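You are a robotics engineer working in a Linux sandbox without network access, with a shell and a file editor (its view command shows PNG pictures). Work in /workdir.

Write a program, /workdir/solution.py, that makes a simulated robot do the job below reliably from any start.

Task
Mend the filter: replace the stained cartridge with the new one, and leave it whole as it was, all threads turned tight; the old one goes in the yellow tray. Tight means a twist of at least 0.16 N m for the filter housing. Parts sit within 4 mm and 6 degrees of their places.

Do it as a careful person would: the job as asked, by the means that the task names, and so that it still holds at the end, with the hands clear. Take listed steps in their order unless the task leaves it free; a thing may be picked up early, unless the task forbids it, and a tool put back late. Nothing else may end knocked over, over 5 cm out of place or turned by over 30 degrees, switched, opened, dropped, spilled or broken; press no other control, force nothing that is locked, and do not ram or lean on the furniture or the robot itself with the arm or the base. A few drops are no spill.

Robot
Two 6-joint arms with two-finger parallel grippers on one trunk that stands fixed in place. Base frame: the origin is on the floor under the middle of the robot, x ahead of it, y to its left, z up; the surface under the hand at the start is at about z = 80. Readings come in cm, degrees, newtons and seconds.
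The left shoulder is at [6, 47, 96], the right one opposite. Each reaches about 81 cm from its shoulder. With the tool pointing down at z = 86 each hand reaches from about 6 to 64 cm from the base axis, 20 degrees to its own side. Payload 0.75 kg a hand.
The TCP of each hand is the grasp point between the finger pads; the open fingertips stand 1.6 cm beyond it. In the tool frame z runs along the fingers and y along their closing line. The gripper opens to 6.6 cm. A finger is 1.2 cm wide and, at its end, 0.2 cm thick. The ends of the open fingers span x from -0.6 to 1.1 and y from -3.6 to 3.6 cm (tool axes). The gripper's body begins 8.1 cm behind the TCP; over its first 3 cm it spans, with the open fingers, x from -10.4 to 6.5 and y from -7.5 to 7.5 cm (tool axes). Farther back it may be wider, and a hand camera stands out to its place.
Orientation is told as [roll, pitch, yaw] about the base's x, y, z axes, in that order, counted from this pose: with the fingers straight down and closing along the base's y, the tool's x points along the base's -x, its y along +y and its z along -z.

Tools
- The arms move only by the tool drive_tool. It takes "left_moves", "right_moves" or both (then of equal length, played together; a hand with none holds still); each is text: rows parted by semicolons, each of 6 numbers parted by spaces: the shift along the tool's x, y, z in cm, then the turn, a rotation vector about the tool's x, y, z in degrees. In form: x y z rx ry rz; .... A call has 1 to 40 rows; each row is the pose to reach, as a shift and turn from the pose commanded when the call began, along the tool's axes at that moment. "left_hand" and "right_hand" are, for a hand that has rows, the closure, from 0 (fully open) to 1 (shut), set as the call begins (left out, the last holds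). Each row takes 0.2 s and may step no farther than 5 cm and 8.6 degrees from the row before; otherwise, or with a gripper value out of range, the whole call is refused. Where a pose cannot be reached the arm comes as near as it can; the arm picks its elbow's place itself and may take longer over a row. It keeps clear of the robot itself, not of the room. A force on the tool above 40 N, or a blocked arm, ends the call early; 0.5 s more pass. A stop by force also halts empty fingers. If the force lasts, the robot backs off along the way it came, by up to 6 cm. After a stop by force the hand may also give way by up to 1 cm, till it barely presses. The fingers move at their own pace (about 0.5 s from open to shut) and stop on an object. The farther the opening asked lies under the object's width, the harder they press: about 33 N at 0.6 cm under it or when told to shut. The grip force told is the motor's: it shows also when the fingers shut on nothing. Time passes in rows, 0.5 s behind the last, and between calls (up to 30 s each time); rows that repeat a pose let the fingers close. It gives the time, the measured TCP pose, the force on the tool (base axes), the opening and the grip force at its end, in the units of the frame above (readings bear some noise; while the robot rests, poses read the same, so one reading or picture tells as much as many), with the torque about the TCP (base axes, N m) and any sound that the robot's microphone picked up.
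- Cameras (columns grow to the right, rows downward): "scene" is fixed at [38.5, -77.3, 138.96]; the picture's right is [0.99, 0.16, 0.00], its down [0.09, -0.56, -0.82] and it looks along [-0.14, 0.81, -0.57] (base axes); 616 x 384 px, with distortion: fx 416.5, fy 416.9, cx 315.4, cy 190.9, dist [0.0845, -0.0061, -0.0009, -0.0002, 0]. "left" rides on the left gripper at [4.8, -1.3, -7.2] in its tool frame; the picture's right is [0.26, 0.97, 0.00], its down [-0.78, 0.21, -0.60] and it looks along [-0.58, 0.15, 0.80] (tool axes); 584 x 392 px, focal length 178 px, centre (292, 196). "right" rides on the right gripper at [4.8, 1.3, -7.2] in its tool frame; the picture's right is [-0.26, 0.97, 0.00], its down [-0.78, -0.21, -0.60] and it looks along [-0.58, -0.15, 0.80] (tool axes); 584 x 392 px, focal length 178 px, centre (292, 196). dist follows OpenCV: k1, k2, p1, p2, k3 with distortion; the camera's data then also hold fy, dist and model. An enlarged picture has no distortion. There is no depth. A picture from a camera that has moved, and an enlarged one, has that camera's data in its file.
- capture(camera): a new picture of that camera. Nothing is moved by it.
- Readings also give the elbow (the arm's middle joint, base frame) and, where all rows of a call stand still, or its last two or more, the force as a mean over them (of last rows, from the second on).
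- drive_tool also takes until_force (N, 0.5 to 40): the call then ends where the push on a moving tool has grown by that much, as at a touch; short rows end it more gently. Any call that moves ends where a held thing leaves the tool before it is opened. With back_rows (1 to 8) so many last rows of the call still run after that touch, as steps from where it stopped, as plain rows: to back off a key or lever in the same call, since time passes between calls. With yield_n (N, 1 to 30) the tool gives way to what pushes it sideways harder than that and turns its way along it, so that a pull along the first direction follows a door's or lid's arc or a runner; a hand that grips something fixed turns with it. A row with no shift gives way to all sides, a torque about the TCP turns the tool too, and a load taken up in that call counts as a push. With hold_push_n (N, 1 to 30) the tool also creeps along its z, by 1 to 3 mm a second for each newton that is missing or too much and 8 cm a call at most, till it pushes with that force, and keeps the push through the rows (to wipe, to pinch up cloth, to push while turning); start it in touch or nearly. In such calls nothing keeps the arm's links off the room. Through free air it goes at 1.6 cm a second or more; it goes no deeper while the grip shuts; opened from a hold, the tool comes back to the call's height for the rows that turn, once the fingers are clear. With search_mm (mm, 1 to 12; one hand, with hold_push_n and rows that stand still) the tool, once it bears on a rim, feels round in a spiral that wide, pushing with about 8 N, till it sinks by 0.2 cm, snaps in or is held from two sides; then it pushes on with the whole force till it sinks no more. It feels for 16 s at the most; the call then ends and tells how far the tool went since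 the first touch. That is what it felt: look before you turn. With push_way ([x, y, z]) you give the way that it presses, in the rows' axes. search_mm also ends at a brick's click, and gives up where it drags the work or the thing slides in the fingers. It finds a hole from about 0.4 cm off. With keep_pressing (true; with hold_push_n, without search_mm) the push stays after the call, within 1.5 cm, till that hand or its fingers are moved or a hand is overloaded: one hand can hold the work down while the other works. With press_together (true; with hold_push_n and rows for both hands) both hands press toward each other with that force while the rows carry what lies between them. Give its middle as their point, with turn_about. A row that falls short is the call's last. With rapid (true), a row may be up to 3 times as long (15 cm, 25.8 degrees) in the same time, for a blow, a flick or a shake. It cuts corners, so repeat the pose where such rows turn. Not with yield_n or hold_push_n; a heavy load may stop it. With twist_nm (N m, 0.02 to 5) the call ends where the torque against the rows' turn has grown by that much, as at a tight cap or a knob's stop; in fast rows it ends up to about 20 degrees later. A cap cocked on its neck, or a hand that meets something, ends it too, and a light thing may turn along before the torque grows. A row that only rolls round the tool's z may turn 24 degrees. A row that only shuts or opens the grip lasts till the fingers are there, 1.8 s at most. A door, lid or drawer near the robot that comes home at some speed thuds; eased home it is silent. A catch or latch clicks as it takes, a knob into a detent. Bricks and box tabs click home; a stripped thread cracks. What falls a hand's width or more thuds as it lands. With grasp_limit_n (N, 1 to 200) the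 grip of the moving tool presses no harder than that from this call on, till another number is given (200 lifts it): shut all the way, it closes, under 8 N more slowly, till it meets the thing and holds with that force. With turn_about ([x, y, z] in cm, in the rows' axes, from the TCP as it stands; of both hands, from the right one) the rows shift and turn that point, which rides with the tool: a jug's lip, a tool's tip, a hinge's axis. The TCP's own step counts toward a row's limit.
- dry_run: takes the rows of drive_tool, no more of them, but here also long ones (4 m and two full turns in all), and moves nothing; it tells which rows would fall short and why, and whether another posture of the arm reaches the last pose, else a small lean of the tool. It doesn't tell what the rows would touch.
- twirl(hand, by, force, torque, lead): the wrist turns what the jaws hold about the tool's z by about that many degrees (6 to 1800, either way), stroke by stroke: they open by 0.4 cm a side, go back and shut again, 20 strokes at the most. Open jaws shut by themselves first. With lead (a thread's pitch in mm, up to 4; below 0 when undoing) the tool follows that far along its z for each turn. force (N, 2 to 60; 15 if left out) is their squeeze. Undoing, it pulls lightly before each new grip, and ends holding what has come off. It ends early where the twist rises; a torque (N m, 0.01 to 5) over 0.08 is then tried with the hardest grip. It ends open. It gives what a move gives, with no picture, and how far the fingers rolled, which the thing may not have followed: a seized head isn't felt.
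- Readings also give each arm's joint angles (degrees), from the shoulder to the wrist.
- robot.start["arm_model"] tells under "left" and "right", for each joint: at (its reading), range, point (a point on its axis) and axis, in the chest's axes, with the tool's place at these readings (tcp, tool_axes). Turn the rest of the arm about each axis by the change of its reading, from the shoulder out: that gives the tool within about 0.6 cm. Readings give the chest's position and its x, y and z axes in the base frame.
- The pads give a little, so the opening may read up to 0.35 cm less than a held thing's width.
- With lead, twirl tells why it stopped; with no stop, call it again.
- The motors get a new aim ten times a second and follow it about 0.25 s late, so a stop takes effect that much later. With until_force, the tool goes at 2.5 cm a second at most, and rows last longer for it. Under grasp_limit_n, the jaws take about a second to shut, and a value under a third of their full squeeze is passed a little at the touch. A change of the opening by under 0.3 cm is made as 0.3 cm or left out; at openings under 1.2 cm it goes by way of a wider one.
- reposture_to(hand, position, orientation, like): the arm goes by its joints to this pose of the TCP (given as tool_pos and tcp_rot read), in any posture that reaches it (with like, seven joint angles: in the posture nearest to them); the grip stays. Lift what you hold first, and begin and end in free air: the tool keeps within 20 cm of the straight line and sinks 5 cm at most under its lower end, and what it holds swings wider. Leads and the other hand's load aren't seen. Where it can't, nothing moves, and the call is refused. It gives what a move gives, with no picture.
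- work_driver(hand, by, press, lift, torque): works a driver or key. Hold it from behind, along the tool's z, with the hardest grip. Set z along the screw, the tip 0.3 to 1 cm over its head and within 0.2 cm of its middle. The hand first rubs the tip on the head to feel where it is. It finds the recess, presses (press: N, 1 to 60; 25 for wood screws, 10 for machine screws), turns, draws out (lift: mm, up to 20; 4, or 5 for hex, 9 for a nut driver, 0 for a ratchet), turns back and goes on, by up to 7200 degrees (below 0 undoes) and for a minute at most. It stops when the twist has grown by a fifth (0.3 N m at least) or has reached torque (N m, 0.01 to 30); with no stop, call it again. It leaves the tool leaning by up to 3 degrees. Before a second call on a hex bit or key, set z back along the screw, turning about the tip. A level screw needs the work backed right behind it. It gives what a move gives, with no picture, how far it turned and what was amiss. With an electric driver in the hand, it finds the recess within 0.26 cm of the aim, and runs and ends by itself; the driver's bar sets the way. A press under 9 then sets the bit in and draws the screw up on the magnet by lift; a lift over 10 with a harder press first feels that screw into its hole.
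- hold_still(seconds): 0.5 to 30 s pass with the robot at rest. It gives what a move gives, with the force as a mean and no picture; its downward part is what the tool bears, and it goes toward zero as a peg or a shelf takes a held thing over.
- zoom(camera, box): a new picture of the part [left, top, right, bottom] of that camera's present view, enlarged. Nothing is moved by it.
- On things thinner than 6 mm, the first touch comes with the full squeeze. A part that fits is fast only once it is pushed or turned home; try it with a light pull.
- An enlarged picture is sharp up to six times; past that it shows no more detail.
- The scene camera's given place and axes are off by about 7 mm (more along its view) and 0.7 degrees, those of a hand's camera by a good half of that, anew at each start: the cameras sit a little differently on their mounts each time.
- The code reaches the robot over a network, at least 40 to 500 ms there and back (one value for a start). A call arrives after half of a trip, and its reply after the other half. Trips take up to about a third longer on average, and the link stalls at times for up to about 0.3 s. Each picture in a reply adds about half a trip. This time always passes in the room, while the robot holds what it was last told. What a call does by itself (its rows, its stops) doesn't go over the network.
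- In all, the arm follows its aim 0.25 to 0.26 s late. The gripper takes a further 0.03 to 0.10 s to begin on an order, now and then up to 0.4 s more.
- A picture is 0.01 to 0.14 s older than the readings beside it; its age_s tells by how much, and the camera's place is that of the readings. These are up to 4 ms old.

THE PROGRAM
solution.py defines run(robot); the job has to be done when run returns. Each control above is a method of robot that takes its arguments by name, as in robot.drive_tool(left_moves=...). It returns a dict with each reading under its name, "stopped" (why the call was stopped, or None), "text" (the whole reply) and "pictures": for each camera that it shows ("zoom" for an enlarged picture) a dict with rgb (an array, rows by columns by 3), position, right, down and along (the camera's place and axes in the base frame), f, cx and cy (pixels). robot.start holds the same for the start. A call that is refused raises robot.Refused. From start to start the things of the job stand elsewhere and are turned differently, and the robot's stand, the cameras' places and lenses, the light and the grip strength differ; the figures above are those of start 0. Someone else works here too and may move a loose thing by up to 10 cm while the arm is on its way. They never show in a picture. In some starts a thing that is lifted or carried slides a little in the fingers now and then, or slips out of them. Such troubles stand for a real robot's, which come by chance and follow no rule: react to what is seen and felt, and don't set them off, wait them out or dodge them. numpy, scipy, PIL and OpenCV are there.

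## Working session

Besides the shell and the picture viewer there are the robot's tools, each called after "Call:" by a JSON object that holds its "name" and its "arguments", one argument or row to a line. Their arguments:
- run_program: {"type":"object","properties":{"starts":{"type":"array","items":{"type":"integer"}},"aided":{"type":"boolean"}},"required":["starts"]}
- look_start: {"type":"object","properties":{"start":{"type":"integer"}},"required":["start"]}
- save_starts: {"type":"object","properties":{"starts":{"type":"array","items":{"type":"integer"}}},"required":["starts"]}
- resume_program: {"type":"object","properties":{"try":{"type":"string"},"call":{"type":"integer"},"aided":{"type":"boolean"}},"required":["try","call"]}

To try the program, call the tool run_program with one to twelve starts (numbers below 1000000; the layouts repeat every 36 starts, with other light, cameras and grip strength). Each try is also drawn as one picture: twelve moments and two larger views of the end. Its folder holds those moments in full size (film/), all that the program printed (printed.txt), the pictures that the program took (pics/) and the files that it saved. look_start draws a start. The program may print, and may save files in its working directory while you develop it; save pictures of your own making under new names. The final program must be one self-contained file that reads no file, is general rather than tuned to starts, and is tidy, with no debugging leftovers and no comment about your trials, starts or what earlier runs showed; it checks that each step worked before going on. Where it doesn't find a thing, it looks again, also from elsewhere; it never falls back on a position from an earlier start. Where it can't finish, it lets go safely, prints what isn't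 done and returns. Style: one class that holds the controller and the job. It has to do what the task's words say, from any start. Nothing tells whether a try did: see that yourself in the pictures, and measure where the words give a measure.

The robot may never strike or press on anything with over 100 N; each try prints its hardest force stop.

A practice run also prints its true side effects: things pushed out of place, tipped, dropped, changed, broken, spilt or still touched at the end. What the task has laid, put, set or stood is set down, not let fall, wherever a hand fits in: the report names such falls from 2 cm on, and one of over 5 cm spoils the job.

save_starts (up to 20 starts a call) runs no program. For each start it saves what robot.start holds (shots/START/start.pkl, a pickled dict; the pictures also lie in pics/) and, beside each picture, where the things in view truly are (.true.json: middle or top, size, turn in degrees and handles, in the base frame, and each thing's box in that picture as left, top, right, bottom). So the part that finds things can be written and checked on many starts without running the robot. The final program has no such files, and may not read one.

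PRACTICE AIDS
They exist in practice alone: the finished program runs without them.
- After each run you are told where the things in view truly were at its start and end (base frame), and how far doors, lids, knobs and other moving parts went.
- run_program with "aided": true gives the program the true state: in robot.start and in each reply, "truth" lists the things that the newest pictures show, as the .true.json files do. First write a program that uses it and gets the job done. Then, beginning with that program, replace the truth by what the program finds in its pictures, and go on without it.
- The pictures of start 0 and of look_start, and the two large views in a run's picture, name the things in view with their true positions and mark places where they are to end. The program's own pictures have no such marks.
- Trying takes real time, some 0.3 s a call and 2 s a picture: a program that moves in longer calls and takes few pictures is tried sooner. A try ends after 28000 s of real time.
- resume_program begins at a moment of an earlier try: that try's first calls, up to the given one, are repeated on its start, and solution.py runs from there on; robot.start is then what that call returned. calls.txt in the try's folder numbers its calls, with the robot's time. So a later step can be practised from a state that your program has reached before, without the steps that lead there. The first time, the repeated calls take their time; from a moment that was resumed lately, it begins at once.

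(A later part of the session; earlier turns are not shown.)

```bash
cd /workdir && cat src/a_geom.py src/b_shape.py
```

```text
"""Replace the cartridge of a counter-top water filter with two light, compliant arms."""
from contextlib import suppress
from itertools import product
from types import SimpleNamespace

import cv2
import numpy as np
from scipy.optimize import least_squares
from scipy.spatial.transform import Rotation

# Lengths are in cm and angles in degrees. A pose is a pair (position, rotation matrix).
COUNTER = 80.0
UP = np.array([0.0, 0.0, 1.0])
MIDDLE = np.array([40.0, 0.0, COUNTER])
TOOL_DOWN = np.diag([-1.0, 1.0, -1.0])
UPRIGHT = np.eye(3)
OPEN = 6.6
PAD_DEPTH = 0.7

# A lying part is taken at a share of its length, with a grip (side, lean); the first four can stand it up.
SIDE_GRIP = 0.55
SIDE_GRIPS = [(1, -35), (1, -22), (-1, 45), (-1, 25), (1, 0), (-1, 0), (1, 25), (1, 45)]

# The filter: its heights, its thread, and its base as upright posts (x, y, radius, top) in the plate's frame.
PLATE_TOP = COUNTER + 3.0
SPIGOT_TOP = COUNTER + 5.8
TRAY_FLOOR = COUNTER + 0.4
KNOB = 13.1
KNOB_WIDTH = 4.1
THREAD_PITCH = 0.3
THREAD_LENGTH = 0.6
TIGHT = 0.42
BASE_POSTS = np.array([[0.0, 0.0, 2.6, SPIGOT_TOP], [0.0, 0.0, 6.0, PLATE_TOP], [0.0, -4.3, 6.0, PLATE_TOP],
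                       *[[x, y, 1.0, COUNTER + 14.1] for x, y in ((3.0, -7.5), (3.5, -10.0), (4.0, -12.5))]])

# Moving about: the room kept round a carried part, and the heights that clear the things on the counter.
ROOM = 2.5
CLUTTER_TOP = COUNTER + 10.0
CARRY_HEIGHT = COUNTER + 16.5
TRAVEL_HEIGHT = COUNTER + 21.0

# The joints that move, a first guess of how far each trails its aim going down and going up, and its doubt.
JOINTS = [0, 1, 3, 4, 5, 6]
LAG = np.array([[-0.24, -1.5, -1.1, -0.16, -0.14, -0.3], [0.24, -0.2, -0.1, 0.16, 0.14, 0.3]])
LAG_DOUBT = np.array([0.17, 0.8, 0.6, 0.2, 0.2, 0.2])
BENT_ELBOW = 30.0
JOINT_GRAIN = np.array([0.06, 0.08, 0.1, 0.2, 0.2, 0.3])

# The chart is a top view of the counter's grain; its rows run along x, its columns along y.
CELL = 0.125
CHART_ORIGIN = np.array([18.0, -55.0])
CHART_SHAPE = (496, 920)


# ---------------------------------------------------------------- geometry

def turn(vector):
    return Rotation.from_rotvec(np.radians(vector)).as_matrix()


def turn_vector(rotation):
    return np.degrees(Rotation.from_matrix(rotation).as_rotvec())


def unit(vector):
    return vector / np.linalg.norm(vector, axis=-1, keepdims=True)


def join(outer, inner):
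    return outer[0] + outer[1] @ inner[0], outer[1] @ inner[1]


def between(outer, pose):
    """The pose as told in the frame of another."""
    return outer[1].T @ (pose[0] - outer[0]), outer[1].T @ pose[1]


def raised(pose, by):
    return pose[0] + by * UP, pose[1]


def upright(pose):
    return pose[1][2, 2] > 0.8


def straightened(pose):
    return pose[0], turn(np.degrees(np.cross(pose[1][:, 2], UP))) @ pose[1]


def cheapest(ways):
    return min(ways, key=lambda way: way[0], default=(np.inf, None))


def leaning(heading, lean):
    """Tool axes with the fingers leaning out of the vertical toward a heading, closing line level."""
    return turn([0, 0, heading]) @ turn([0, -lean, 0]) @ TOOL_DOWN


def make_view(picture, on_hand):
    axes = np.array([picture['right'], picture['down'], picture['along']], float).T
    dist = picture.get('dist')
    return SimpleNamespace(
        rgb=np.asarray(picture['rgb']), pos=np.array(picture['position'], float),
        rot=Rotation.from_matrix(axes).as_matrix(),
        f=np.array([picture['f'], picture.get('fy') or picture['f']]),
        centre=np.array([picture['cx'], picture['cy']]) - 0.5,
        dist=None if dist is None else np.array(dist, float), on_hand=on_hand, hidden=(), tints={})


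def posed(view, pos, rot):
    return SimpleNamespace(**{**vars(view), 'pos': pos, 'rot': rot})


def nudged(view, step):
    return posed(view, view.pos + step[:3], turn(step[3:6]) @ view.rot)


def rescaled(view, scale):
    return posed(view, MIDDLE + (view.pos - MIDDLE) * scale, view.rot)


def project(view, points):
    """Pixels of points; what lies behind the camera lands far outside the picture."""
    local = (points - view.pos) @ view.rot
    flat = np.clip(local[..., :2] / np.maximum(local[..., 2:], 1e-3), -9, 9)
    if view.dist is not None:
        k1, k2, p1, p2, k3 = view.dist
        x, y = flat[..., 0], flat[..., 1]
        r2 = np.minimum(x * x + y * y, 2.0)
        gain = 1 + r2 * (k1 + r2 * (k2 + r2 * k3))
        flat = np.stack([x * gain + 2 * p1 * x * y + p2 * (r2 + 2 * x * x),
                         y * gain + 2 * p2 * x * y + p1 * (r2 + 2 * y * y)], -1)
    return flat * view.f + view.centre


def rays(view, pixels):
    flat = (np.asarray(pixels, float) - view.centre) / view.f
    if view.dist is not None:
        flat = cv2.undistortPoints(flat.reshape(-1, 1, 2), np.eye(3), view.dist).reshape(flat.shape)
    return unit(np.concatenate([flat, np.ones_like(flat[..., :1])], -1) @ view.rot.T)


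def on_level(view, pixels, height=COUNTER):
    way = rays(view, pixels)
    return view.pos + way * (height - view.pos[2]) / np.minimum(way[..., 2:], -1e-3)


def in_picture(view, pixels, margin=1):
    rows, cols = view.rgb.shape[:2]
    return ((pixels >= margin) & (pixels <= [cols - 1 - margin, rows - 1 - margin])).all(-1)


def sample(image, pixels):
    grid = np.asarray(pixels, np.float32)
    values = cv2.remap(image, grid.reshape(len(grid), -1, 2), None, cv2.INTER_LINEAR,
                       borderMode=cv2.BORDER_REPLICATE)
    return values.reshape(grid.shape[:-1] + image.shape[2:])


def blur(image, sigma):
    return cv2.GaussianBlur(image, (0, 0), sigma)


# ---------------------------------------------------------------- where a camera truly is

def cell_points(cells, height=COUNTER):
    flat = CHART_ORIGIN + CELL * np.asarray(cells, float)
    return np.concatenate([flat, np.full_like(flat[..., :1], height)], -1)


CHART_POINTS = cell_points(np.moveaxis(np.indices(CHART_SHAPE), 0, -1))


def grain(view):
    """The counter's grain as this view shows it from above, and how sharp it is in each cell."""
    pixels = project(view, CHART_POINTS).astype(np.float32)
    a, b = np.gradient(pixels, axis=(0, 1))
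    area = np.abs(a[..., 0] * b[..., 1] - a[..., 1] * b[..., 0])
    sharp = area / (np.sqrt((a * a + b * b).sum(-1)) + 1e-6) * in_picture(view, pixels)
    light = np.log(cv2.cvtColor(view.rgb, cv2.COLOR_RGB2GRAY).astype(np.float32) + 12)
    top = sample(blur(light, 0.5), pixels)
    band = blur(top, 0.8) - blur(top, 3.5)
    return band / np.sqrt(blur(band * band, 6) + 0.03 ** 2), np.where(sharp > 0.16, sharp, 0)


def match_grain(view, chart, reach, most=220):
    """Pixels of the view and the points of the chart whose grain they show."""
    top, sharp = grain(view)
    half, reach = 14, int(reach / CELL)
    side = 2 * half + 1
    usable = cv2.erode(sharp, np.ones((side - 6, side - 6), np.uint8), borderValue=0)
    usable *= cv2.blur((np.abs(top) > 0.45).astype(np.float32), (side, side)) > 0.3
    usable[:half], usable[-half:], usable[:, :half], usable[:, -half:] = 0, 0, 0, 0
    cells = np.argwhere(usable[::12, ::12] > 0) * 12
    luck = np.random.default_rng(0).random(len(cells))
    cells = cells[np.argsort(luck / np.minimum(usable[tuple(cells.T)], 1) ** 1.5)[:most]]
    padded = np.pad(chart, half + reach)
    seen, found = [], []
    for i, j in cells:
        score = cv2.matchTemplate(padded[i:i + side + 2 * reach, j:j + side + 2 * reach],
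                                  top[i - half:i + half + 1, j - half:j + half + 1], cv2.TM_CCOEFF_NORMED)
        _, best, _, (v, u) = cv2.minMaxLoc(score)
        if best > 0.42 and 0 < u < 2 * reach and 0 < v < 2 * reach:
            peak = [0.5 * (lo - hi) / (lo + hi - 2 * best - 1e-9)
                    for lo, hi in (score[[u - 1, u + 1], v], score[u, [v - 1, v + 1]])]
            seen.append((i, j))
            found.append(np.array([i + u - reach, j + v - reach]) + peak)
    if not seen:
        return np.zeros((0, 2)), np.zeros((0, 3))
    return project(view, cell_points(seen)), cell_points(found)


def agreeing_turn(view, pixels, points):
    """The turn of the camera that most matches agree on, and which ones these are."""
    seen, wanted = rays(view, pixels), unit(points - view.pos)
    best, agree = np.eye(3), np.zeros(len(seen), bool)
    for pair in np.random.default_rng(0).integers(len(seen), size=(150, 2)):
        left, _, right = np.linalg.svd(wanted[pair].T @ seen[pair])
        rotation = left @ np.diag([1, 1, np.linalg.det(left @ right)]) @ right
        near = np.linalg.norm(seen @ rotation.T - wanted, axis=1) < 0.02
        if np.trace(rotation) > 2.94 and near.sum() > agree.sum():
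            best, agree = rotation, near
    return best, agree


def locate(view, chart, lost):
    """The view at the pose where it fits the chart, or None if it shows too little of the counter."""
    for span in ((5.0, 1.2, 0.5) if lost else (1.0, 0.5)):
        pixels, points = match_grain(view, chart, span)
        if len(pixels) < 8:
            return None
        guess, rough = view, span > 2
        if rough:
            rotation, agree = agreeing_turn(view, pixels, points)
            if agree.sum() < 6:
                return None
            guess, pixels, points = posed(view, view.pos, rotation @ view.rot), pixels[agree], points[agree]
        trust = np.repeat([1.0, 0.05] if rough else [0.2, 0.05] if lost else [2.0, 1.0], 3)

        def misfit(step):
            return np.r_[(project(nudged(guess, step), points) - pixels).ravel(), step * trust]

        fit = least_squares(misfit, np.zeros(6), loss='cauchy', f_scale=1.0 if rough else 0.4)
        view = nudged(guess, fit.x)
    view.spread = 0.3 * np.sqrt(np.diag(np.linalg.inv(fit.jac.T @ fit.jac)))
    good = np.linalg.norm(fit.fun[:-6].reshape(-1, 2), axis=1) < 0.8
    return view if good.sum() >= max(15, len(good) / 3) else None


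def draw_chart(views):
    total, weight = np.zeros((2,) + CHART_SHAPE, np.float32)
    for view in views:
        top, sharp = grain(view)
        busy = np.clip(cv2.blur((np.abs(top) > 0.45).astype(np.float32), (11, 11)) * 2, 0, 1)
        share = np.minimum(sharp, 1) ** 2 * busy ** 3
        total += share * top
        weight += share
    return total / (weight + 0.01)


def adjust(views, given, spreads):
    """Move all views together till they agree on a flat counter, staying near their given poses."""
    links = []
    for b, fixed in enumerate(views):
        chart = draw_chart([fixed])
        for a in range(b):
            pixels, points = match_grain(views[a], chart, 1.0, 120)
            if len(pixels) >= 12:
                links.append((a, b, pixels, project(fixed, points)))

    def misfit(steps):
        moved = [nudged(view, step) for view, step in zip(views, steps.reshape(-1, 6))]
        errors = [(on_level(moved[a], here) - on_level(moved[b], there))[:, :2].ravel() / 0.05
                  for a, b, here, there in links]
        errors = [np.sign(e) * np.sqrt(np.log1p(e * e)) for e in errors]
        priors = [np.r_[(view.pos - start.pos) / spread[0], turn_vector(view.rot @ start.rot.T) / spread[1]]
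                  for view, start, spread in zip(moved, given, spreads)]
        return np.concatenate(errors + priors)

    steps = least_squares(misfit, np.zeros(6 * len(views)), max_nfev=40).x.reshape(-1, 6)
    return [nudged(view, step) for view, step in zip(views, steps)]


# ---------------------------------------------------------------- finding the parts

def lathe(*profile):
    """Surface points of a round piece, from (radius, height) pairs."""
    angles = np.radians(np.arange(0, 360, 5))
    return np.array([[r * np.cos(a), r * np.sin(a), z] for r, z in profile for a in angles])


def slab(xs, ys, corner, *heights):
    """Surface points of a flat piece with rounded corners."""
    angles = np.radians(np.arange(2.5, 360, 5))
    x, y = np.cos(angles), np.sin(angles)
    x = corner * x + np.where(x < 0, xs[0] + corner, xs[1] - corner)
    y = corner * y + np.where(y < 0, ys[0] + corner, ys[1] - corner)
    return np.concatenate([np.c_[x, y, np.full(len(x), z)] for z in heights])


def make_part(name, colour, pieces, marks, freedom, **sizes):
    """marks (height, radius inside, radius outside) tell the part from what is around it; freedom is as in fit_part."""
    points = np.concatenate(pieces)
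    return SimpleNamespace(name=name, colour=colour, pieces=pieces, marks=marks, freedom=freedom, pose=None,
                           points=points[::6], top=points[:, 2].max(), radius=np.linalg.norm(points[:, :2], axis=1).max(), **sizes)


def make_parts():
    """The parts of the job. Each has its origin under its middle; the plate's is at the foot of the boss."""
    candle = lathe((2.05, 1.2), *[(2.05 * np.cos(a), 8.05 + 1.15 * np.sin(a)) for a in np.radians(range(0, 91, 10))])
    candle_marks = [(z, 1.2, 2.7) for z in (2.0, 4.0, 6.0, 7.6)]
    candle_sizes = dict(grip=5.4, depth=PAD_DEPTH, shoulder=9.2, width=4.0, rest=1.2)
    housing = [lathe((3.06, 0), (3.06, 1.9)), lathe((2.96, 10.95), (2.96, 11.6), (2.2, 11.8)),
               lathe((2.1, 11.8), (2.1, 13.7), (1.9, 14))]
    standing = [1.5, 1.5, 0.5, 0.01, 0.01, 0.01]
    return (
        make_part('housing', 'blue', housing, [(1.0, 2.5, 3.8), (11.3, 2.0, 3.6), (13.0, 1.2, 3.6)], standing,
                  grip=10.6, depth=-0.9, shoulder=11.8, width=5.75, rest=0.0),
        make_part('stained cartridge', 'brown', [candle], candle_marks, standing, **candle_sizes),
        make_part('new cartridge', 'white', [lathe((2.18, 0), (2.18, 1.2)), candle], candle_marks, standing, **candle_sizes),
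        make_part('tray', 'yellow', [np.r_[slab((-5.8, 5.8), (-4.55, 4.55), 1.5, 0.0), slab((-6.75, 6.75), (-5.5, 5.5), 1.8, 2.15)]], [(1.5, 4.0, 8.5)],
                  [1.5, 1.5, 0.01, 0.01, 0.01, 20]),
        make_part('boss', 'white', [lathe((2.6, 0), (2.6, 1.0), (2.5, 1.2))], [(0.8, 1.9, 3.3)],
                  [1.5, 1.5, 0.01, 0.01, 0.01, 0.01]),
        make_part('plate', 'white', [slab((-5.2, 5.2), (-9.5, 5.5), 1.2, 0.0)], [], [0.01] * 5 + [20]))


def along(part, share):
    """The point on a part's axis at a share of its height."""
    return part.pose[0] + share * part.top * part.pose[1][:, 2]


def summit(part):
    return (part.pose[0] + part.points @ part.pose[1].T)[:, 2].max()


def lying(azimuth):
    return turn([0, 0, azimuth]) @ turn([0, 90, 0])


def reversed_ends(part):
    return along(part, 1.0), part.pose[1] @ turn([0, 180, 0])


def tint(view, colour):
    """How much each pixel has of a colour: about 1 on the part and about 0 around it."""
    if colour not in view.tints:
        r, g, b = np.moveaxis(view.rgb.astype(np.float32), -1, 0)
        if colour == 'blue':
            value = (b - r) / (b + r + 20) / 0.45
        elif colour == 'brown':
            value = (r - g) / (r + g + 20) / 0.2
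        elif colour == 'yellow':
            value = np.minimum((r - b) / (r + b + 20) / 0.45, (2 * g - r - b) / (r + g + 20) / 0.17)
        else:
            value = np.log(np.minimum(np.minimum(r, g), b) + 25) / 0.7
        view.tints[colour] = value
    return view.tints[colour]


def outline(pieces, pose, view):
    """Points on a part's outline (in its own frame) and their outward directions in the picture."""
    hulls, rims = [], []
    for piece in pieces:
        pixels = project(view, pose[0] + piece @ pose[1].T).astype(np.float32)
        order = cv2.convexHull(pixels, returnPoints=False)[:, 0]
        hulls.append(pixels[order])
        rims.append(piece[np.r_[order, order[0]]])
    hulls += [cv2.convexHull(project(view, corners).astype(np.float32)) for corners in view.hidden]
    points, normals = [], []
    for k, rim in enumerate(rims):
        flat = project(view, pose[0] + rim @ pose[1].T)
        way = np.r_[0, np.cumsum(np.linalg.norm(np.diff(rim, axis=0), axis=1))]
        at = np.arange(0.1, way[-1], 0.25)
        spots = np.stack([np.interp(at, way, column) for column in rim.T], -1)
        along = unit(np.diff(flat, axis=0) + 1e-9)[np.searchsorted(way, at) - 1]
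        pixels = project(view, pose[0] + spots @ pose[1].T)
        keep = in_picture(view, pixels, 4)
        for other in hulls[:k] + hulls[k + 1:]:
            keep &= np.array([cv2.pointPolygonTest(other, tuple(p), True) for p in pixels]) < -2
        points.append(spots[keep])
        normals.append(along[keep, ::-1] * [1, -1])
    return np.concatenate(points), np.concatenate(normals)


def find_edges(view, colour, pixels, normals, per_cm, reach):
    """For each pixel of an outline, how far out from it the colour ends, and whether it does."""
    step = max(0.5, per_cm * 0.015)
    half = int(reach * per_cm / step) + 7
    offsets = np.arange(-half, half + 1) * step
    lines = pixels[:, None] + normals[:, None] * offsets[:, None]
    sideways = (normals[:, ::-1] * [1, -1])[:, None] * per_cm
    profile = np.mean([sample(tint(view, colour), lines + sideways * s) for s in (-0.1, -0.05, 0, 0.05, 0.1)], 0)
    taps = np.arange(-7, 8) * np.exp(-np.arange(-7, 8) ** 2 / 12.5)
    fall = cv2.filter2D(profile, -1, -taps[None] / taps[8:].sum(), borderType=cv2.BORDER_REPLICATE)
    best = np.argmax((np.minimum(fall, 0.5 + 0.2 * fall) * (1 - 0.5 * (offsets / offsets[-1]) ** 2))[:, 1:-1], 1) + 1
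    lo, mid, hi = (fall[np.arange(len(best)), best + k] for k in (-1, 0, 1))
    return offsets[best] + step * np.clip(0.5 * (lo - hi) / (lo + hi - 2 * mid - 1e-9), -1, 1), mid > 0.2


def fit_part(part, pose, views, freedom, reach=0.8, frame=None):
    """Lay a part's outline on the views. Gives its pose and, per view, the share of the outline found.

    freedom says how far the pose may plausibly be off: three shifts and three turns, in base axes or a frame's.
    Each view may also show the outline a little shifted and swollen."""
    freedom, frame = np.array(freedom, float), frame or (pose[0] + part.top / 2 * pose[1][:, 2], UPRIGHT)
    state = np.zeros(6 + 3 * len(views))

    def moved(by):
        return join(join(frame, (by[:3] * freedom[:3], turn(by[3:] * freedom[3:]))), between(frame, pose))

    for span in (reach, reach * 0.7, reach * 0.4, 0.2, 0.12):
        poses = [moved(state[:6] + by) for by in np.eye(7, 6, -1) * 0.01]
        rows, totals = [np.zeros((0, len(state) + 2))], np.ones(len(views))
        for k, view in enumerate(views):
            points, normals = outline(part.pieces, poses[0], view)
            if len(points) < 15:
                continue
            pixels = np.array([project(view, pos + points @ rot.T) for pos, rot in poses])
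            sight = poses[0][0] + poses[0][1] @ points.mean(0) - view.pos
            per_cm = view.f[0] / max(sight @ view.rot[:, 2], 3.0)
            doubt = 0.04 + 0.5 * sight @ sight / 60 ** 2 if view.on_hand else 0.08
            slopes = np.zeros((len(points), len(state)))
            slopes[:, :6] = ((pixels[1:] - pixels[0]) * normals).sum(-1).T / 0.01
            slopes[:, 6 + 3 * k:9 + 3 * k] = np.c_[normals * doubt, np.full(len(points), 0.04)] * per_cm
            expected = pixels[0] + normals * (slopes[:, 6:] @ state[6:])[:, None]
            gaps, found = find_edges(view, part.colour, expected, normals, per_cm, span)
            noise, totals[k] = 0.03 * per_cm + 0.25, len(points)
            rows.append(np.c_[slopes / noise, gaps / noise, np.full(len(points), k)][found])
        rows, step = np.concatenate(rows), np.zeros(len(state))
        slopes, gaps, scale = rows[:, :-2], rows[:, -2], max(1.0, span / 0.15)
        for _ in range(10):
            weighted = slopes.T * 0.15 / (scale ** 2 + (gaps - slopes @ step) ** 2)
            step = np.linalg.solve(weighted @ slopes + np.eye(len(state)), weighted @ gaps - state)
        state += step
    close = np.abs(gaps - slopes @ step) < 2
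    return moved(state[:6]), np.bincount(rows[close, -1].astype(int), minlength=len(views)) / totals


def likely_places(part, views, stances, count=6):
    """Poses anywhere on the counter where the views show most of the part's colour; stances are (height, axes)."""
    found = []
    for height, axes in stances:
        feet = CHART_POINTS[::4, ::4] + (height - COUNTER) * UP
        score = np.zeros(feet.shape[:2], np.float32)
        for view in views:
            image = tint(view, part.colour)
            image = np.maximum(image, np.percentile(image, 60))
            for level, inside, outside in part.marks:
                middles = feet + level * axes[:, 2]
                across = unit(np.cross(middles - view.pos, axes[:, 2]))
                centre = project(view, middles)
                aside = project(view, middles + across) - centre
                a, b, c, d = (sample(image, centre + aside * r) for r in (-inside, inside, -outside, outside))
                score += np.clip(np.minimum(a, b) - np.maximum(c, d), 0, 0.5) * in_picture(view, centre)
        score = blur(score, 1.0)
        for cell in np.argwhere((score == cv2.dilate(score, np.ones((9, 9)))) & (score > 0.4 * score.max())):
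            found.append((score[tuple(cell)], (feet[tuple(cell)], axes)))
    return [pose for _, pose in sorted(found, key=lambda item: -item[0])[:count]]


def bare_counter(views):
    """For each cell of the chart, the distance to the nearest place where no two views agree on flat grain."""
    grains = []
    for top, sharp in map(grain, views):
        fine = np.clip(top - blur(top, 2), -0.8, 0.8) * (sharp > 0)
        grains.append(fine / np.sqrt(blur(fine * fine, 5) + 0.04))
    agree = np.max([blur(a * b, 5) for k, a in enumerate(grains) for b in grains[:k]], 0)
    return cv2.distanceTransform(cv2.medianBlur((agree > 0.45).astype(np.uint8), 11), cv2.DIST_L2, 5) * CELL


def room_at(bare, points):
    return sample(bare, ((np.asarray(points)[..., :2] - CHART_ORIGIN) / CELL)[..., ::-1])
```

```bash
cd /workdir && cat src/c_arm.py && sed -n 1,330p src/d_job.py
```

```text
# ---------------------------------------------------------------- the arms

def make_arm(start, hand):
    """An arm's chain of joints, and what is learnt about it on the way."""
    model = start['arm_model'][hand]
    chest = np.array(start['chest position'], float)
    places = np.array(model['point'])[JOINTS] + chest
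    tcp = np.array(model['tcp']) + chest
    camera = make_view(start['pictures'][hand], True)
    return SimpleNamespace(
        hand=hand, at=np.array(model['at'])[JOINTS], axes=unit(np.array(model['axis'])[JOINTS]), places=places,
        home=(tcp, Rotation.from_matrix(np.array(model['tool_axes']).T).as_matrix()), shoulder=places[1],
        lengths=np.linalg.norm(np.diff([places[1], places[2], places[4], tcp], axis=0), axis=1),
        mount=between(read_pose(start, hand), (camera.pos, camera.rot)), camera=None,
        errors=np.zeros(19), fixes=[], lag=LAG,
        camera_at=None, angles=None, aim=None, width=OPEN, twist=0.0, load=None, hold=None, origin=None)


def read_pose(reply, hand):
    rotation = Rotation.from_euler('xyz', reply[hand + '_tcp_rot'], degrees=True).as_matrix()
    return np.array(reply[hand + '_tool_pos'], float), rotation @ TOOL_DOWN


def chain(arm, angles):
    """The tool's pose as the motors tell it, and how it changes with each joint."""
    rot, shift, axes, places = np.eye(3), np.zeros(3), [], []
    for axis, place, step in zip(arm.axes, arm.places, turn(arm.axes * (angles - arm.at)[:, None])):
        axes.append(rot @ axis)
        places.append(rot @ place + shift)
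        shift, rot = shift + rot @ (place - step @ place), rot @ step
    pose = join((shift, rot), arm.home)
    return pose, np.c_[np.radians(np.cross(axes, pose[0] - places)), axes].T


def solve(arm, pose, angles):
    """The joint angles near these at which the motors would tell this pose."""
    weight = np.repeat([1.0, 0.3], 3)
    for _ in range(20):
        (pos, rot), jacobian = chain(arm, angles)
        error, jacobian = weight * np.r_[pose[0] - pos, turn_vector(pose[1] @ rot.T)], weight[:, None] * jacobian
        if np.abs(error).max() < 1e-3:
            break
        step = np.linalg.solve(jacobian.T @ jacobian + 1e-5 * np.eye(6), jacobian.T @ error)
        angles = angles + step * min(1.0, 20 / np.abs(step).max())
    return angles


def true_tool(arm, angles, errors):
    """errors holds the joints' offsets, the camera's on its mount, and the chart's shift, turn and stretch."""
    pos, rot = chain(arm, angles + errors[:6])[0]
    return join((MIDDLE + errors[12:15], turn(errors[15:18])), ((pos - MIDDLE) * (1 + errors[18] / 100), rot))


def true_camera(arm, angles, errors):
    return join(join(true_tool(arm, angles, errors), arm.mount), (errors[6:9], turn(errors[9:12])))


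def off_chart(arm, pose):
    """A pose of the chart in the arm's own frame."""
    pos, rot = between((MIDDLE + arm.errors[12:15], turn(arm.errors[15:18])), pose)
    return MIDDLE + pos / (1 + arm.errors[18] / 100), rot


def wrist(arm, pose):
    return pose[0] - arm.lengths[2] * pose[1][:, 2]


def true_angles(arm, pose, near):
    """The readings at which the hand is in a pose, or as near to it as it gets with the elbow still bent."""
    pos, rot = off_chart(arm, pose)
    span = wrist(arm, (pos, rot)) - arm.shoulder
    pos = pos - unit(span) * max(0.0, np.linalg.norm(span) - arm.lengths[:2].sum() + 0.25)
    guess = near + arm.errors[:6]
    guess[2] = max(guess[2], BENT_ELBOW)
    return solve(arm, (pos, rot), guess) - arm.errors[:6]


def fix_misfit(arm, errors):
    """How badly these errors explain where the arm's camera was found; the newest fixes count most."""
    gaps = []
    for age, (angles, view) in enumerate(reversed(arm.fixes)):
        pos, rot = true_camera(arm, angles, errors)
        gap = np.r_[view.pos - pos, turn_vector(view.rot @ rot.T)]
        gaps.append(gap / np.hypot(view.spread, np.repeat([0.03, 0.06], 3) * (1 + min(age, 6) / 6)))
    gaps = np.ravel(gaps)
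    return np.r_[2 * np.sign(gaps) * np.sqrt(np.log1p(gaps * gaps / 4)) if np.any(arm.errors) else gaps,
                 errors / np.repeat([2.5, 0.35, 0.5, 0.8, 0.6, 0.6], [6, 3, 3, 3, 3, 1])]


def strain(arm, pose):
    """0 for a pose that the arm reaches with ease, 1 and more where it is stretched or its wrist straight or overbent."""
    upper, fore = arm.lengths[:2]
    pos, rot = off_chart(arm, pose)
    span = wrist(arm, (pos, rot)) - arm.shoulder
    reach = np.linalg.norm(span)
    slope = np.arcsin(span[2] / reach) - np.arccos(min(1.0, (reach ** 2 + fore ** 2 - upper ** 2) / (2 * reach * fore)))
    outward = rot[:2, 2] @ unit(span[:2])
    ahead, below = np.cos(slope) * outward + np.sin(slope) * rot[2, 2], np.sin(slope) * outward - np.cos(slope) * rot[2, 2]
    return max(0.0, (reach - upper - fore + 2.8) / 2, (22 - reach) / 4, (0.55 - below) / 0.25, (-0.3 - ahead) / 0.2)


def finger(width, side, along=(0.0, 1.0)):
    """Corners of a finger in the tool's frame, at shares of the way from its tip to its root."""
    return np.array([[x, side * (width / 2 + y), 1.6 - 6.6 * t] for t in along
                     for x in (-0.6 - 1.4 * t, 1.1 + 1.2 * t) for y in (0.0, 0.3 + 3.7 * t)])


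FINGERS = np.concatenate([finger(OPEN, side, np.linspace(0, 1, 6)) for side in (-1, 1)])
PALM = np.array(list(product(np.linspace(-10.4, 6.5, 7), np.linspace(-7.5, 7.5, 6), (-8.1, -11.1))))


def distances(points, posts):
    """How far each point is, seen from above, from each upright post (x, y, radius and top)."""
    return np.linalg.norm(points[:, None, :2] - posts[:, :2], axis=-1) - posts[:, 2]


def clearance(points, posts):
    return np.maximum(distances(points, posts), points[:, 2:] - posts[:, 3]).min(initial=10.0)


def effort(arm, pose, posts, rise):
    """How unwelcome a pose is, with the one by rise above it: by strain, by the hand's turn and by lack of room."""
    stretch = max(strain(arm, pose), strain(arm, raised(pose, rise)))
    ahead = bearing(arm, pose[0])
    aside = abs(heading_and_lean(pose[1], ahead)[0] - ahead)
    posts = posts[distances(pose[0][None], posts)[0] < 19]
    fingers, palm = (pose[0] + points @ pose[1].T for points in (FINGERS, PALM))
    rooms = clearance(fingers, posts), min(clearance(palm, posts), palm[:, 2].min() - COUNTER)
    return (15 * stretch ** 2 + 1000 * max(0, stretch - 1) + aside / 10 + 30 * max(0, aside - 122)
            + sum(10 * max(0, 3 - room) ** 2 + 100 * max(0, -room) for room in rooms))


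def gripping(point, heading, lean, depth=PAD_DEPTH):
    """The tool's pose with a point between the fingers, by depth beyond the TCP."""
    rot = leaning(heading, lean)
    return point - depth * rot[:, 2], rot


def side_grip(part, pose, side, lean):
    """The tool's pose across a part that lies in a pose, heading toward its top (side 1) or its foot (side -1)."""
    axis = pose[1][:, 2]
    return gripping(pose[0] + SIDE_GRIP * part.top * axis, np.degrees(np.arctan2(side * axis[1], side * axis[0])), lean)


def heading_and_lean(rot, near=0.0):
    heading = np.degrees(np.arctan2(-rot[0, 1], rot[1, 1]))
    return near + (heading - near + 180) % 360 - 180, np.degrees(np.arctan2(-rot[2, 0], -rot[2, 2]))


def bearing(arm, point):
    return np.degrees(np.arctan2(point[1] - arm.shoulder[1], point[0] - arm.shoulder[0]))


def overhead(arm, pose):
    """A pose at travelling height above another, leaning a little more or less if the reach needs that."""
    across = turn([0, 0, bearing(arm, pose[0])])[:, 1]
    poses = [(np.r_[pose[0][:2], TRAVEL_HEIGHT], turn(-more * across) @ pose[1]) for more in (0, 10, -10, 20, -20, 30)]
    return min(poses, key=lambda pose: max(strain(arm, pose), 0.9))


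def eased(length):
    """Shares of a way, row by row, that starts and ends gently; length is in rows at full speed."""
    count = int(np.ceil(length * np.pi / 2)) + 1
    return 0.5 - 0.5 * np.cos(np.pi * np.arange(1, count + 1) / count)


def glide(arm, start, end, pace=1.0):
    """Poses from one to another; the hand's heading never passes behind it."""
    first, last = (heading_and_lean(rot, bearing(arm, pos))[0] for pos, rot in (start, end))
    shift, yaw = end[0] - start[0], (last - first) * UP
    tip = turn_vector(turn(-yaw) @ end[1] @ start[1].T)
    length = max(np.linalg.norm(shift) / 3.0, np.linalg.norm(yaw + tip) / 6.0) / pace
    return [(start[0] + share * shift, turn(share * yaw) @ turn(share * tip) @ start[1]) for share in eased(length)]


# ---------------------------------------------------------------- the job

class FilterMender:
    """Works with one hand at a time while the other one watches.

    The arms' readings are off by degrees, so every picture is first placed on a chart of the counter's grain.
    That tells where the cameras, the hands and the parts truly are; all poses here are in the chart's frame."""

    def __init__(self, robot):
        self.robot = robot
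        self.arms = [make_arm(robot.start, hand) for hand in ('left', 'right')]
        self.scene = make_view(robot.start['pictures']['scene'], False)
        self.housing, self.old, self.new, self.tray, self.boss, self.plate = make_parts()
        self.chart = self.bare = self.front_edge = self.tight_height = None
        self.clutter = np.zeros((0, 4))
        self.note(robot.start)

    def run(self):
        steps = [('find the filter, the new cartridge and the tray', self.survey),
                 ('unscrew the housing and set it aside', self.take_housing_off),
                 ('put the stained cartridge in the tray', lambda: self.transfer(self.old, self.tray_place)),
                 ('fit the new cartridge', lambda: self.transfer(self.new, self.cartridge_seat)),
                 ('put the housing back', lambda: self.transfer(self.housing, self.housing_seat)),
                 ('screw the housing tight', lambda: self.persist(self.screw_tight))]
        try:
            while steps:
                steps[0][1]()
                steps.pop(0)
            print('The filter is mended.')
        except Exception as trouble:
            print(f'Stopped: {trouble}. Not done: ' + '; '.join(name for name, _ in steps) + '.')
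        for arm in self.arms:
            try:
                self.let_go(arm)
                self.watch(arm, self.seat() if self.plate.pose else MIDDLE)
            except (InterruptedError, self.robot.Refused) as trouble:
                print(f'The {arm.hand} hand could not withdraw: {trouble}.')

    def persist(self, action, *arguments):
        """Do something; if it is interrupted, let go and begin again."""
        for _ in range(3):
            try:
                return action(*arguments)
            except InterruptedError:
                self.recover()
        return action(*arguments)

    def recover(self):
        for arm in self.arms:
            with suppress(InterruptedError):
                self.let_go(arm)

    # ------------------------------------------------------------ moving

    def note(self, reply):
        for arm in self.arms:
            pose = read_pose(reply, arm.hand)
            arm.angles = solve(arm, pose, np.array(reply[arm.hand + '_joint angles'], float)[JOINTS])
            arm.width = reply[arm.hand + '_gripper_width']
            arm.twist = reply[arm.hand + '_ft_torque'] @ pose[1][:, 2]

    def tool(self, arm):
        return true_tool(arm, arm.angles, arm.errors)

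    def send(self, arm, aims, **options):
        """Aim the joints at these angles, one row each; rows that would be too long are split."""
        rows = []
        for before, after in zip([arm.aim] + aims, aims):
            shift, swing = between(chain(arm, before)[0], chain(arm, after)[0])
            count = int(max(np.linalg.norm(shift) / 4.5, np.linalg.norm(turn_vector(swing)) / 7.5)) + 1
            rows += list(np.linspace(before, after, count + 1)[1:])
        while rows:
            batch, rows, origin = rows[:22], rows[22:], chain(arm, arm.aim)[0]
            steps = [between(origin, chain(arm, aim)[0]) for aim in batch]
            text = '; '.join(' '.join(f'{value:.4f}' for value in (*shift, *turn_vector(swing))) for shift, swing in steps)
            reply = self.robot.drive_tool(**{arm.hand + '_moves': text}, **options)
            self.note(reply)
            arm.aim = arm.angles if reply['stopped'] else batch[-1]
            if reply['stopped']:
                raise InterruptedError(reply['stopped'])
            if 'out of reach' in reply['text']:
                with suppress(self.robot.Refused):
                    self.reset_aim(arm)
                raise InterruptedError(f'the {arm.hand} hand falls short')

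    def reset_aim(self, arm):
        """Rows count from the commanded pose, which no reading tells; this makes it a known one."""
        pos, rot = chain(arm, arm.angles)[0]
        orientation = Rotation.from_matrix(rot @ TOOL_DOWN).as_euler('xyz', degrees=True)
        arm.aim = arm.angles
        self.note(self.robot.reposture_to(hand=arm.hand, position=pos.tolist(), orientation=orientation.tolist(),
                                          like=np.insert(arm.angles, 2, 0).tolist()))

    def drive(self, arm, poses, free=False, **options):
        """Lead the hand through true poses, each moving joint aimed ahead by its lag. In free air the lags are learnt."""
        path = [arm.angles]
        for pose in poses:
            path.append(true_angles(arm, pose, path[-1]))
        reached, way, aims = arm.angles, np.zeros(6), []
        for angles in path[1:]:
            moved = np.abs(angles - reached) > JOINT_GRAIN
            way = np.where(moved, np.sign(angles - reached), way)
            reached = np.where(moved, angles, reached)
            aims.append(angles + np.choose(way.astype(int) + 1, [arm.lag[0], arm.lag.mean(0), arm.lag[1]]))
        self.send(arm, aims + [aims[-1], path[-1] + arm.lag.mean(0)], **options)
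        if free:
            lag = arm.lag + 0.35 * np.array([way < 0, way > 0]) * np.clip(path[-1] - arm.angles, -0.6, 0.6)
            arm.lag = np.clip(lag, LAG - LAG_DOUBT, LAG + LAG_DOUBT)

    def go(self, arm, pose, within=0.1, pace=1.0):
        """Glide to a pose through free air and close in on it; a held part is placed by its foot."""
        self.drive(arm, glide(arm, self.tool(arm), pose, pace), free=True)
        point = arm.hold if arm.load else (np.zeros(3), UPRIGHT)
        for attempt in range(16):
            off = np.linalg.norm((join(pose, point)[0] - join(self.tool(arm), point)[0]) * [1, 1, 0.6])
            if off < within * (1 + attempt / 12):
                return
            if attempt > 3 and off > 1.2:
                raise InterruptedError(f'the {arm.hand} hand does not get where it should')
            self.drive(arm, [pose], free=True)

    def travel(self, arm, pose, within=0.2):
        """Go to a pose, over the top of things if it is not straight above or below."""
        here = self.tool(arm)
        if np.linalg.norm((pose[0] - here[0])[:2]) > 2 or np.linalg.norm(turn_vector(pose[1] @ here[1].T)) > 15:
            height = self.safe_height(arm, glide(arm, here, pose)) if arm.load else TRAVEL_HEIGHT
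            for end in (here, pose):
                if end[0][2] < height - 0.5:
                    self.go(arm, raised(end, height - end[0][2]) if arm.load else overhead(arm, end), within=0.6)
        self.go(arm, pose, within)

    def sink(self, arm, pose, press):
        """Lower the hand in short steps toward a pose, till its aim lies by press under where something holds it up."""
        pos, rot = pose
        for height in np.arange(self.tool(arm)[0][2] - pos[2] - 0.35, -press - 0.5, -0.35):
            self.drive(arm, [(pos + (height + 0.15) * UP, rot), (pos + height * UP, rot)])
            if self.tool(arm)[0][2] - pos[2] - height > press:
                break
        self.relax(arm)

    def relax(self, arm):
        """Aim the joints at where they are, so that the hand presses on nothing."""
        self.send(arm, [arm.angles + arm.lag.mean(0)] * 2)

    def jaws(self, arm, closure):
        self.send(arm, [arm.aim], **{arm.hand + '_hand': closure})

    def grip(self, arm, width):
        self.jaws(arm, 1.0)
        if abs(arm.width - width) > 0.5:
            raise InterruptedError(f'the {arm.hand} fingers did not close on their part')

    def let_go(self, arm):
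        """Set down what the hand still holds where it came from, open the fingers and rise clear."""
        for _ in range(3):
            if arm.load and arm.width > 2:
                with suppress(InterruptedError):
                    self.travel(arm, raised(arm.origin, max(self.tool(arm)[0][2] - arm.origin[0][2], 2)))
                    self.sink(arm, arm.origin, 0.4)
                    break
        arm.load = None
        if arm.width < OPEN - 0.3:
            self.jaws(arm, 0.0)
        if self.tool(arm)[0][2] < TRAVEL_HEIGHT - 1:
            self.go(arm, overhead(arm, self.tool(arm)), within=0.6)

    def watch(self, arm, *sites):
        """Stand back from the nearest of the sites, with the camera on it."""
        site = min(sites, key=lambda point: np.linalg.norm(point[:2] - arm.shoulder[:2]))
        way = site[:2] - arm.shoulder[:2]
        point = arm.shoulder[:2] + unit(way) * np.clip(np.linalg.norm(way) - 20, 22, 55)
        pose = gripping(np.r_[point, TRAVEL_HEIGHT], bearing(arm, site), 35)
        if np.linalg.norm(pose[0] - self.tool(arm)[0]) > 3:
            self.let_go(arm)
            self.travel(arm, pose, within=1.0)

    def make_way(self, arm, *sites):
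        """Have the other hand watch the sites where this one is to work."""
        other = self.arms[arm is self.arms[0]]
        gaps = [np.linalg.norm((point - other.shoulder)[:2]) for point in (self.tool(arm)[0], *sites)]
        if gaps[0] < min(gaps[1:]) - 2:
            self.watch(arm, *sites, self.tool(other)[0])
        self.watch(other, *sites)

    # ------------------------------------------------------------ seeing

    def picture(self, arm, picture):
        """A picture as a view. That of a hand's camera also tells where the arm has come to rest."""
        view = make_view(picture, arm is not None)
        if arm:
            arm.angles = solve(arm, join((view.pos, view.rot), between(arm.mount, (np.zeros(3), UPRIGHT))), arm.angles)
        return view

    def capture(self, arm):
        """A hand's picture at the pose where the arm's model puts it."""
        view = self.picture(arm, self.robot.capture(camera=arm.hand)['pictures'][arm.hand])
        return posed(view, *true_camera(arm, arm.angles, arm.errors))

    def fix(self, arm):
        """Take a hand's picture and refine the arm's model by its true pose. Tells whether that was found."""
        guess = self.capture(arm)
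        view = locate(guess, self.chart, lost=False) or locate(guess, self.chart, lost=True)
        if view is not None:
            arm.fixes = [fix for fix in arm.fixes if np.abs(fix[0] - arm.angles).max() > 2] + [(arm.angles, view)]
            self.calibrate(arm)
        arm.camera, arm.camera_at = view or guess, arm.angles
        return view is not None

    def calibrate(self, arm):
        arm.errors = least_squares(lambda errors: fix_misfit(arm, errors), arm.errors, max_nfev=8).x

    def zoom(self, arm, site, radius):
        """An enlarged picture of a site from a hand's camera or the scene's, or None if that does not face it."""
        camera = arm.camera if arm else self.scene
        centre = project(camera, site)
        if not in_picture(camera, centre):
            return None
        half = radius * camera.f[0] / ((site - camera.pos) @ camera.rot[:, 2])
        box = np.r_[np.maximum(centre - half, 0), np.minimum(centre + half, camera.rgb.shape[1::-1])]
        reply = self.robot.zoom(camera=arm.hand if arm else 'scene', box=[int(edge) for edge in box])
        view = self.picture(arm, reply['pictures']['zoom'])
        pose = camera.pos, camera.rot
        if arm:
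            pose = join(pose, between(*(true_camera(arm, angles, arm.errors) for angles in (arm.camera_at, arm.angles))))
        return posed(view, *pose)

    def look(self, site=None, radius=10.0):
        """A view from each camera: of a site, or of the whole workplace."""
        views = [self.zoom(None, *((MIDDLE, 36.0) if site is None else (site, radius)))]
        for arm in self.arms:
            wide = site is None or np.linalg.norm(site - true_camera(arm, arm.angles, arm.errors)[0]) < 2 * radius
            if wide or np.abs(arm.angles - arm.camera_at).max() > 2:
                self.fix(arm)
            views.append(arm.camera if wide else self.zoom(arm, site, radius))
        return [self.mask_fingers(view) for view in views if view is not None]

    def look_at(self, part):
        return self.look(along(part, 0.5), max(part.top / 2, part.radius) + 3)

    def mask_fingers(self, view):
        fingers = [pos + finger(arm.width, side) @ rot.T
                   for arm in self.arms for pos, rot in [self.tool(arm)] for side in (-1, 1)]
        view.hidden = [corners for corners in fingers if ((corners - view.pos) @ view.rot[:, 2]).min() > 0.5]
        return view

    def measure(self, part, guesses, views, anywhere=False, freedom=None, frame=None):
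        """The pose near one of the guesses that the views bear out best, or None if they bear out none.

        A part that may be anywhere has to show well in two views."""
        fits = []
        for guess in guesses:
            slack = freedom or (part.freedom if upright(guess) else [1.5, 1.5, 0.7, 6, 6, 15])
            pose, shares = fit_part(part, guess, views, slack, 1.5 if anywhere else 0.8, frame)
            second, best = np.sort(np.r_[0, shares])[-2:]
            if best + second > 1.05 and second > 0.4 if anywhere else best + second > 0.75:
                fits.append((sum(shares), pose))
        return max(fits, key=lambda fit: fit[0])[1] if fits else None

    def search(self, part, views):
        """A part's pose anywhere in the views, or None. Once the work has begun it may also have fallen over."""
        levels = [COUNTER] if part is self.tray else [PLATE_TOP] if part is self.boss else [COUNTER, PLATE_TOP + part.rest]
        guesses = likely_places(part, views, [(level, UPRIGHT) for level in levels])
        if part is self.tray:
            guesses = [(pos, turn([0, 0, yaw])) for pos, _ in guesses[:3] for yaw in (0, 45, 90, 135)]
        elif part is not self.boss and self.tight_height:
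            guesses += likely_places(part, views, [(level + part.radius, lying(azimuth)) for level in (COUNTER, PLATE_TOP)
                                                   for azimuth in range(0, 360, 15)], 12)
        guesses = [(pos, rot) for pos, rot in guesses
                   if distances((pos + part.top / 2 * rot[:, 2])[None], self.clutter).min(initial=0) > -1]
        return self.measure(part, guesses, views, anywhere=True)

    def find(self, part, views=None):
        """Bring a part's pose up to date: look where it was, then everywhere, then from elsewhere.

        Tells whether it was about where it had been, with the hands left as they were."""
        before, pose = part.pose, None
        if before is not None:
            guesses = [straightened(before)] if upright(before) else [before, reversed_ends(part)]
            pose = self.measure(part, guesses, views or self.look_at(part))
        elif views:
            pose = self.search(part, views)
        pose = pose or self.search(part, self.look())
        undisturbed = pose is not None and before is not None and np.linalg.norm(pose[0] - before[0]) < 1.0
        for aside in (0, 18, -18):
            if pose is None:
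                self.look_from_elsewhere(aside)
                pose = self.search(part, self.look())
        if pose is None:
            raise RuntimeError(f'the {part.name} is nowhere to be seen')
        part.pose = pose
        return undisturbed

    def look_from_elsewhere(self, aside):
        site = (self.seat() if self.plate.pose else MIDDLE) + [0, aside, 0]
        busy = [self.tool(arm)[0] for arm in self.arms if arm.load]
        for arm in sorted(self.arms, key=lambda arm: -aside * arm.shoulder[1]):
            if not arm.load:
                self.watch(arm, site, *busy)

    def survey(self):
        """Chart the counter from several poses of both hands, learn the arms' errors and find the parts."""
        rounds = [((33, 27, 107), 35, 0), ((30, 22, 107), -105, 0), ((37, 24, 105), -50, 30), ((30, 22, 106), -35, 10)]
        shots = []
        for arm in self.arms:
            self.reset_aim(arm)
        for number, (point, heading, lean) in enumerate(rounds):
            for arm, side in zip(self.arms, (1, -1)):
                self.travel(arm, gripping(np.array(point) * [1.0, side, 1.0], heading * side, lean), within=1.0)
            if number == 0:
                overview = self.zoom(None, MIDDLE, 32.0)
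            shots += [(arm, arm.angles, self.mask_fingers(self.capture(arm))) for arm in self.arms]
        views, placed = [overview], []
        for _ in range(2):
            for shot in [shot for shot in shots if not any(shot is done for done in placed)]:
                view = locate(shot[2], draw_chart(views), lost=True)
                if view is not None:
                    views.append(view)
                    placed.append(shot)
        if any(sum(shot[0] is arm for shot in placed) < 2 for arm in self.arms):
            raise RuntimeError('the hands\' cameras do not find their place over the counter')
        for _ in range(2):
            views = adjust(views, [overview] + [shot[2] for shot in placed], [(0.7, 0.5)] + [(0.8, 4.0)] * len(placed))
        self.adopt(views, placed)
        self.find(self.housing, views)
        for arm in self.arms:
            self.watch(arm, self.housing.pose[0])
            if self.fix(arm):
                views.append(self.mask_fingers(arm.camera))
```

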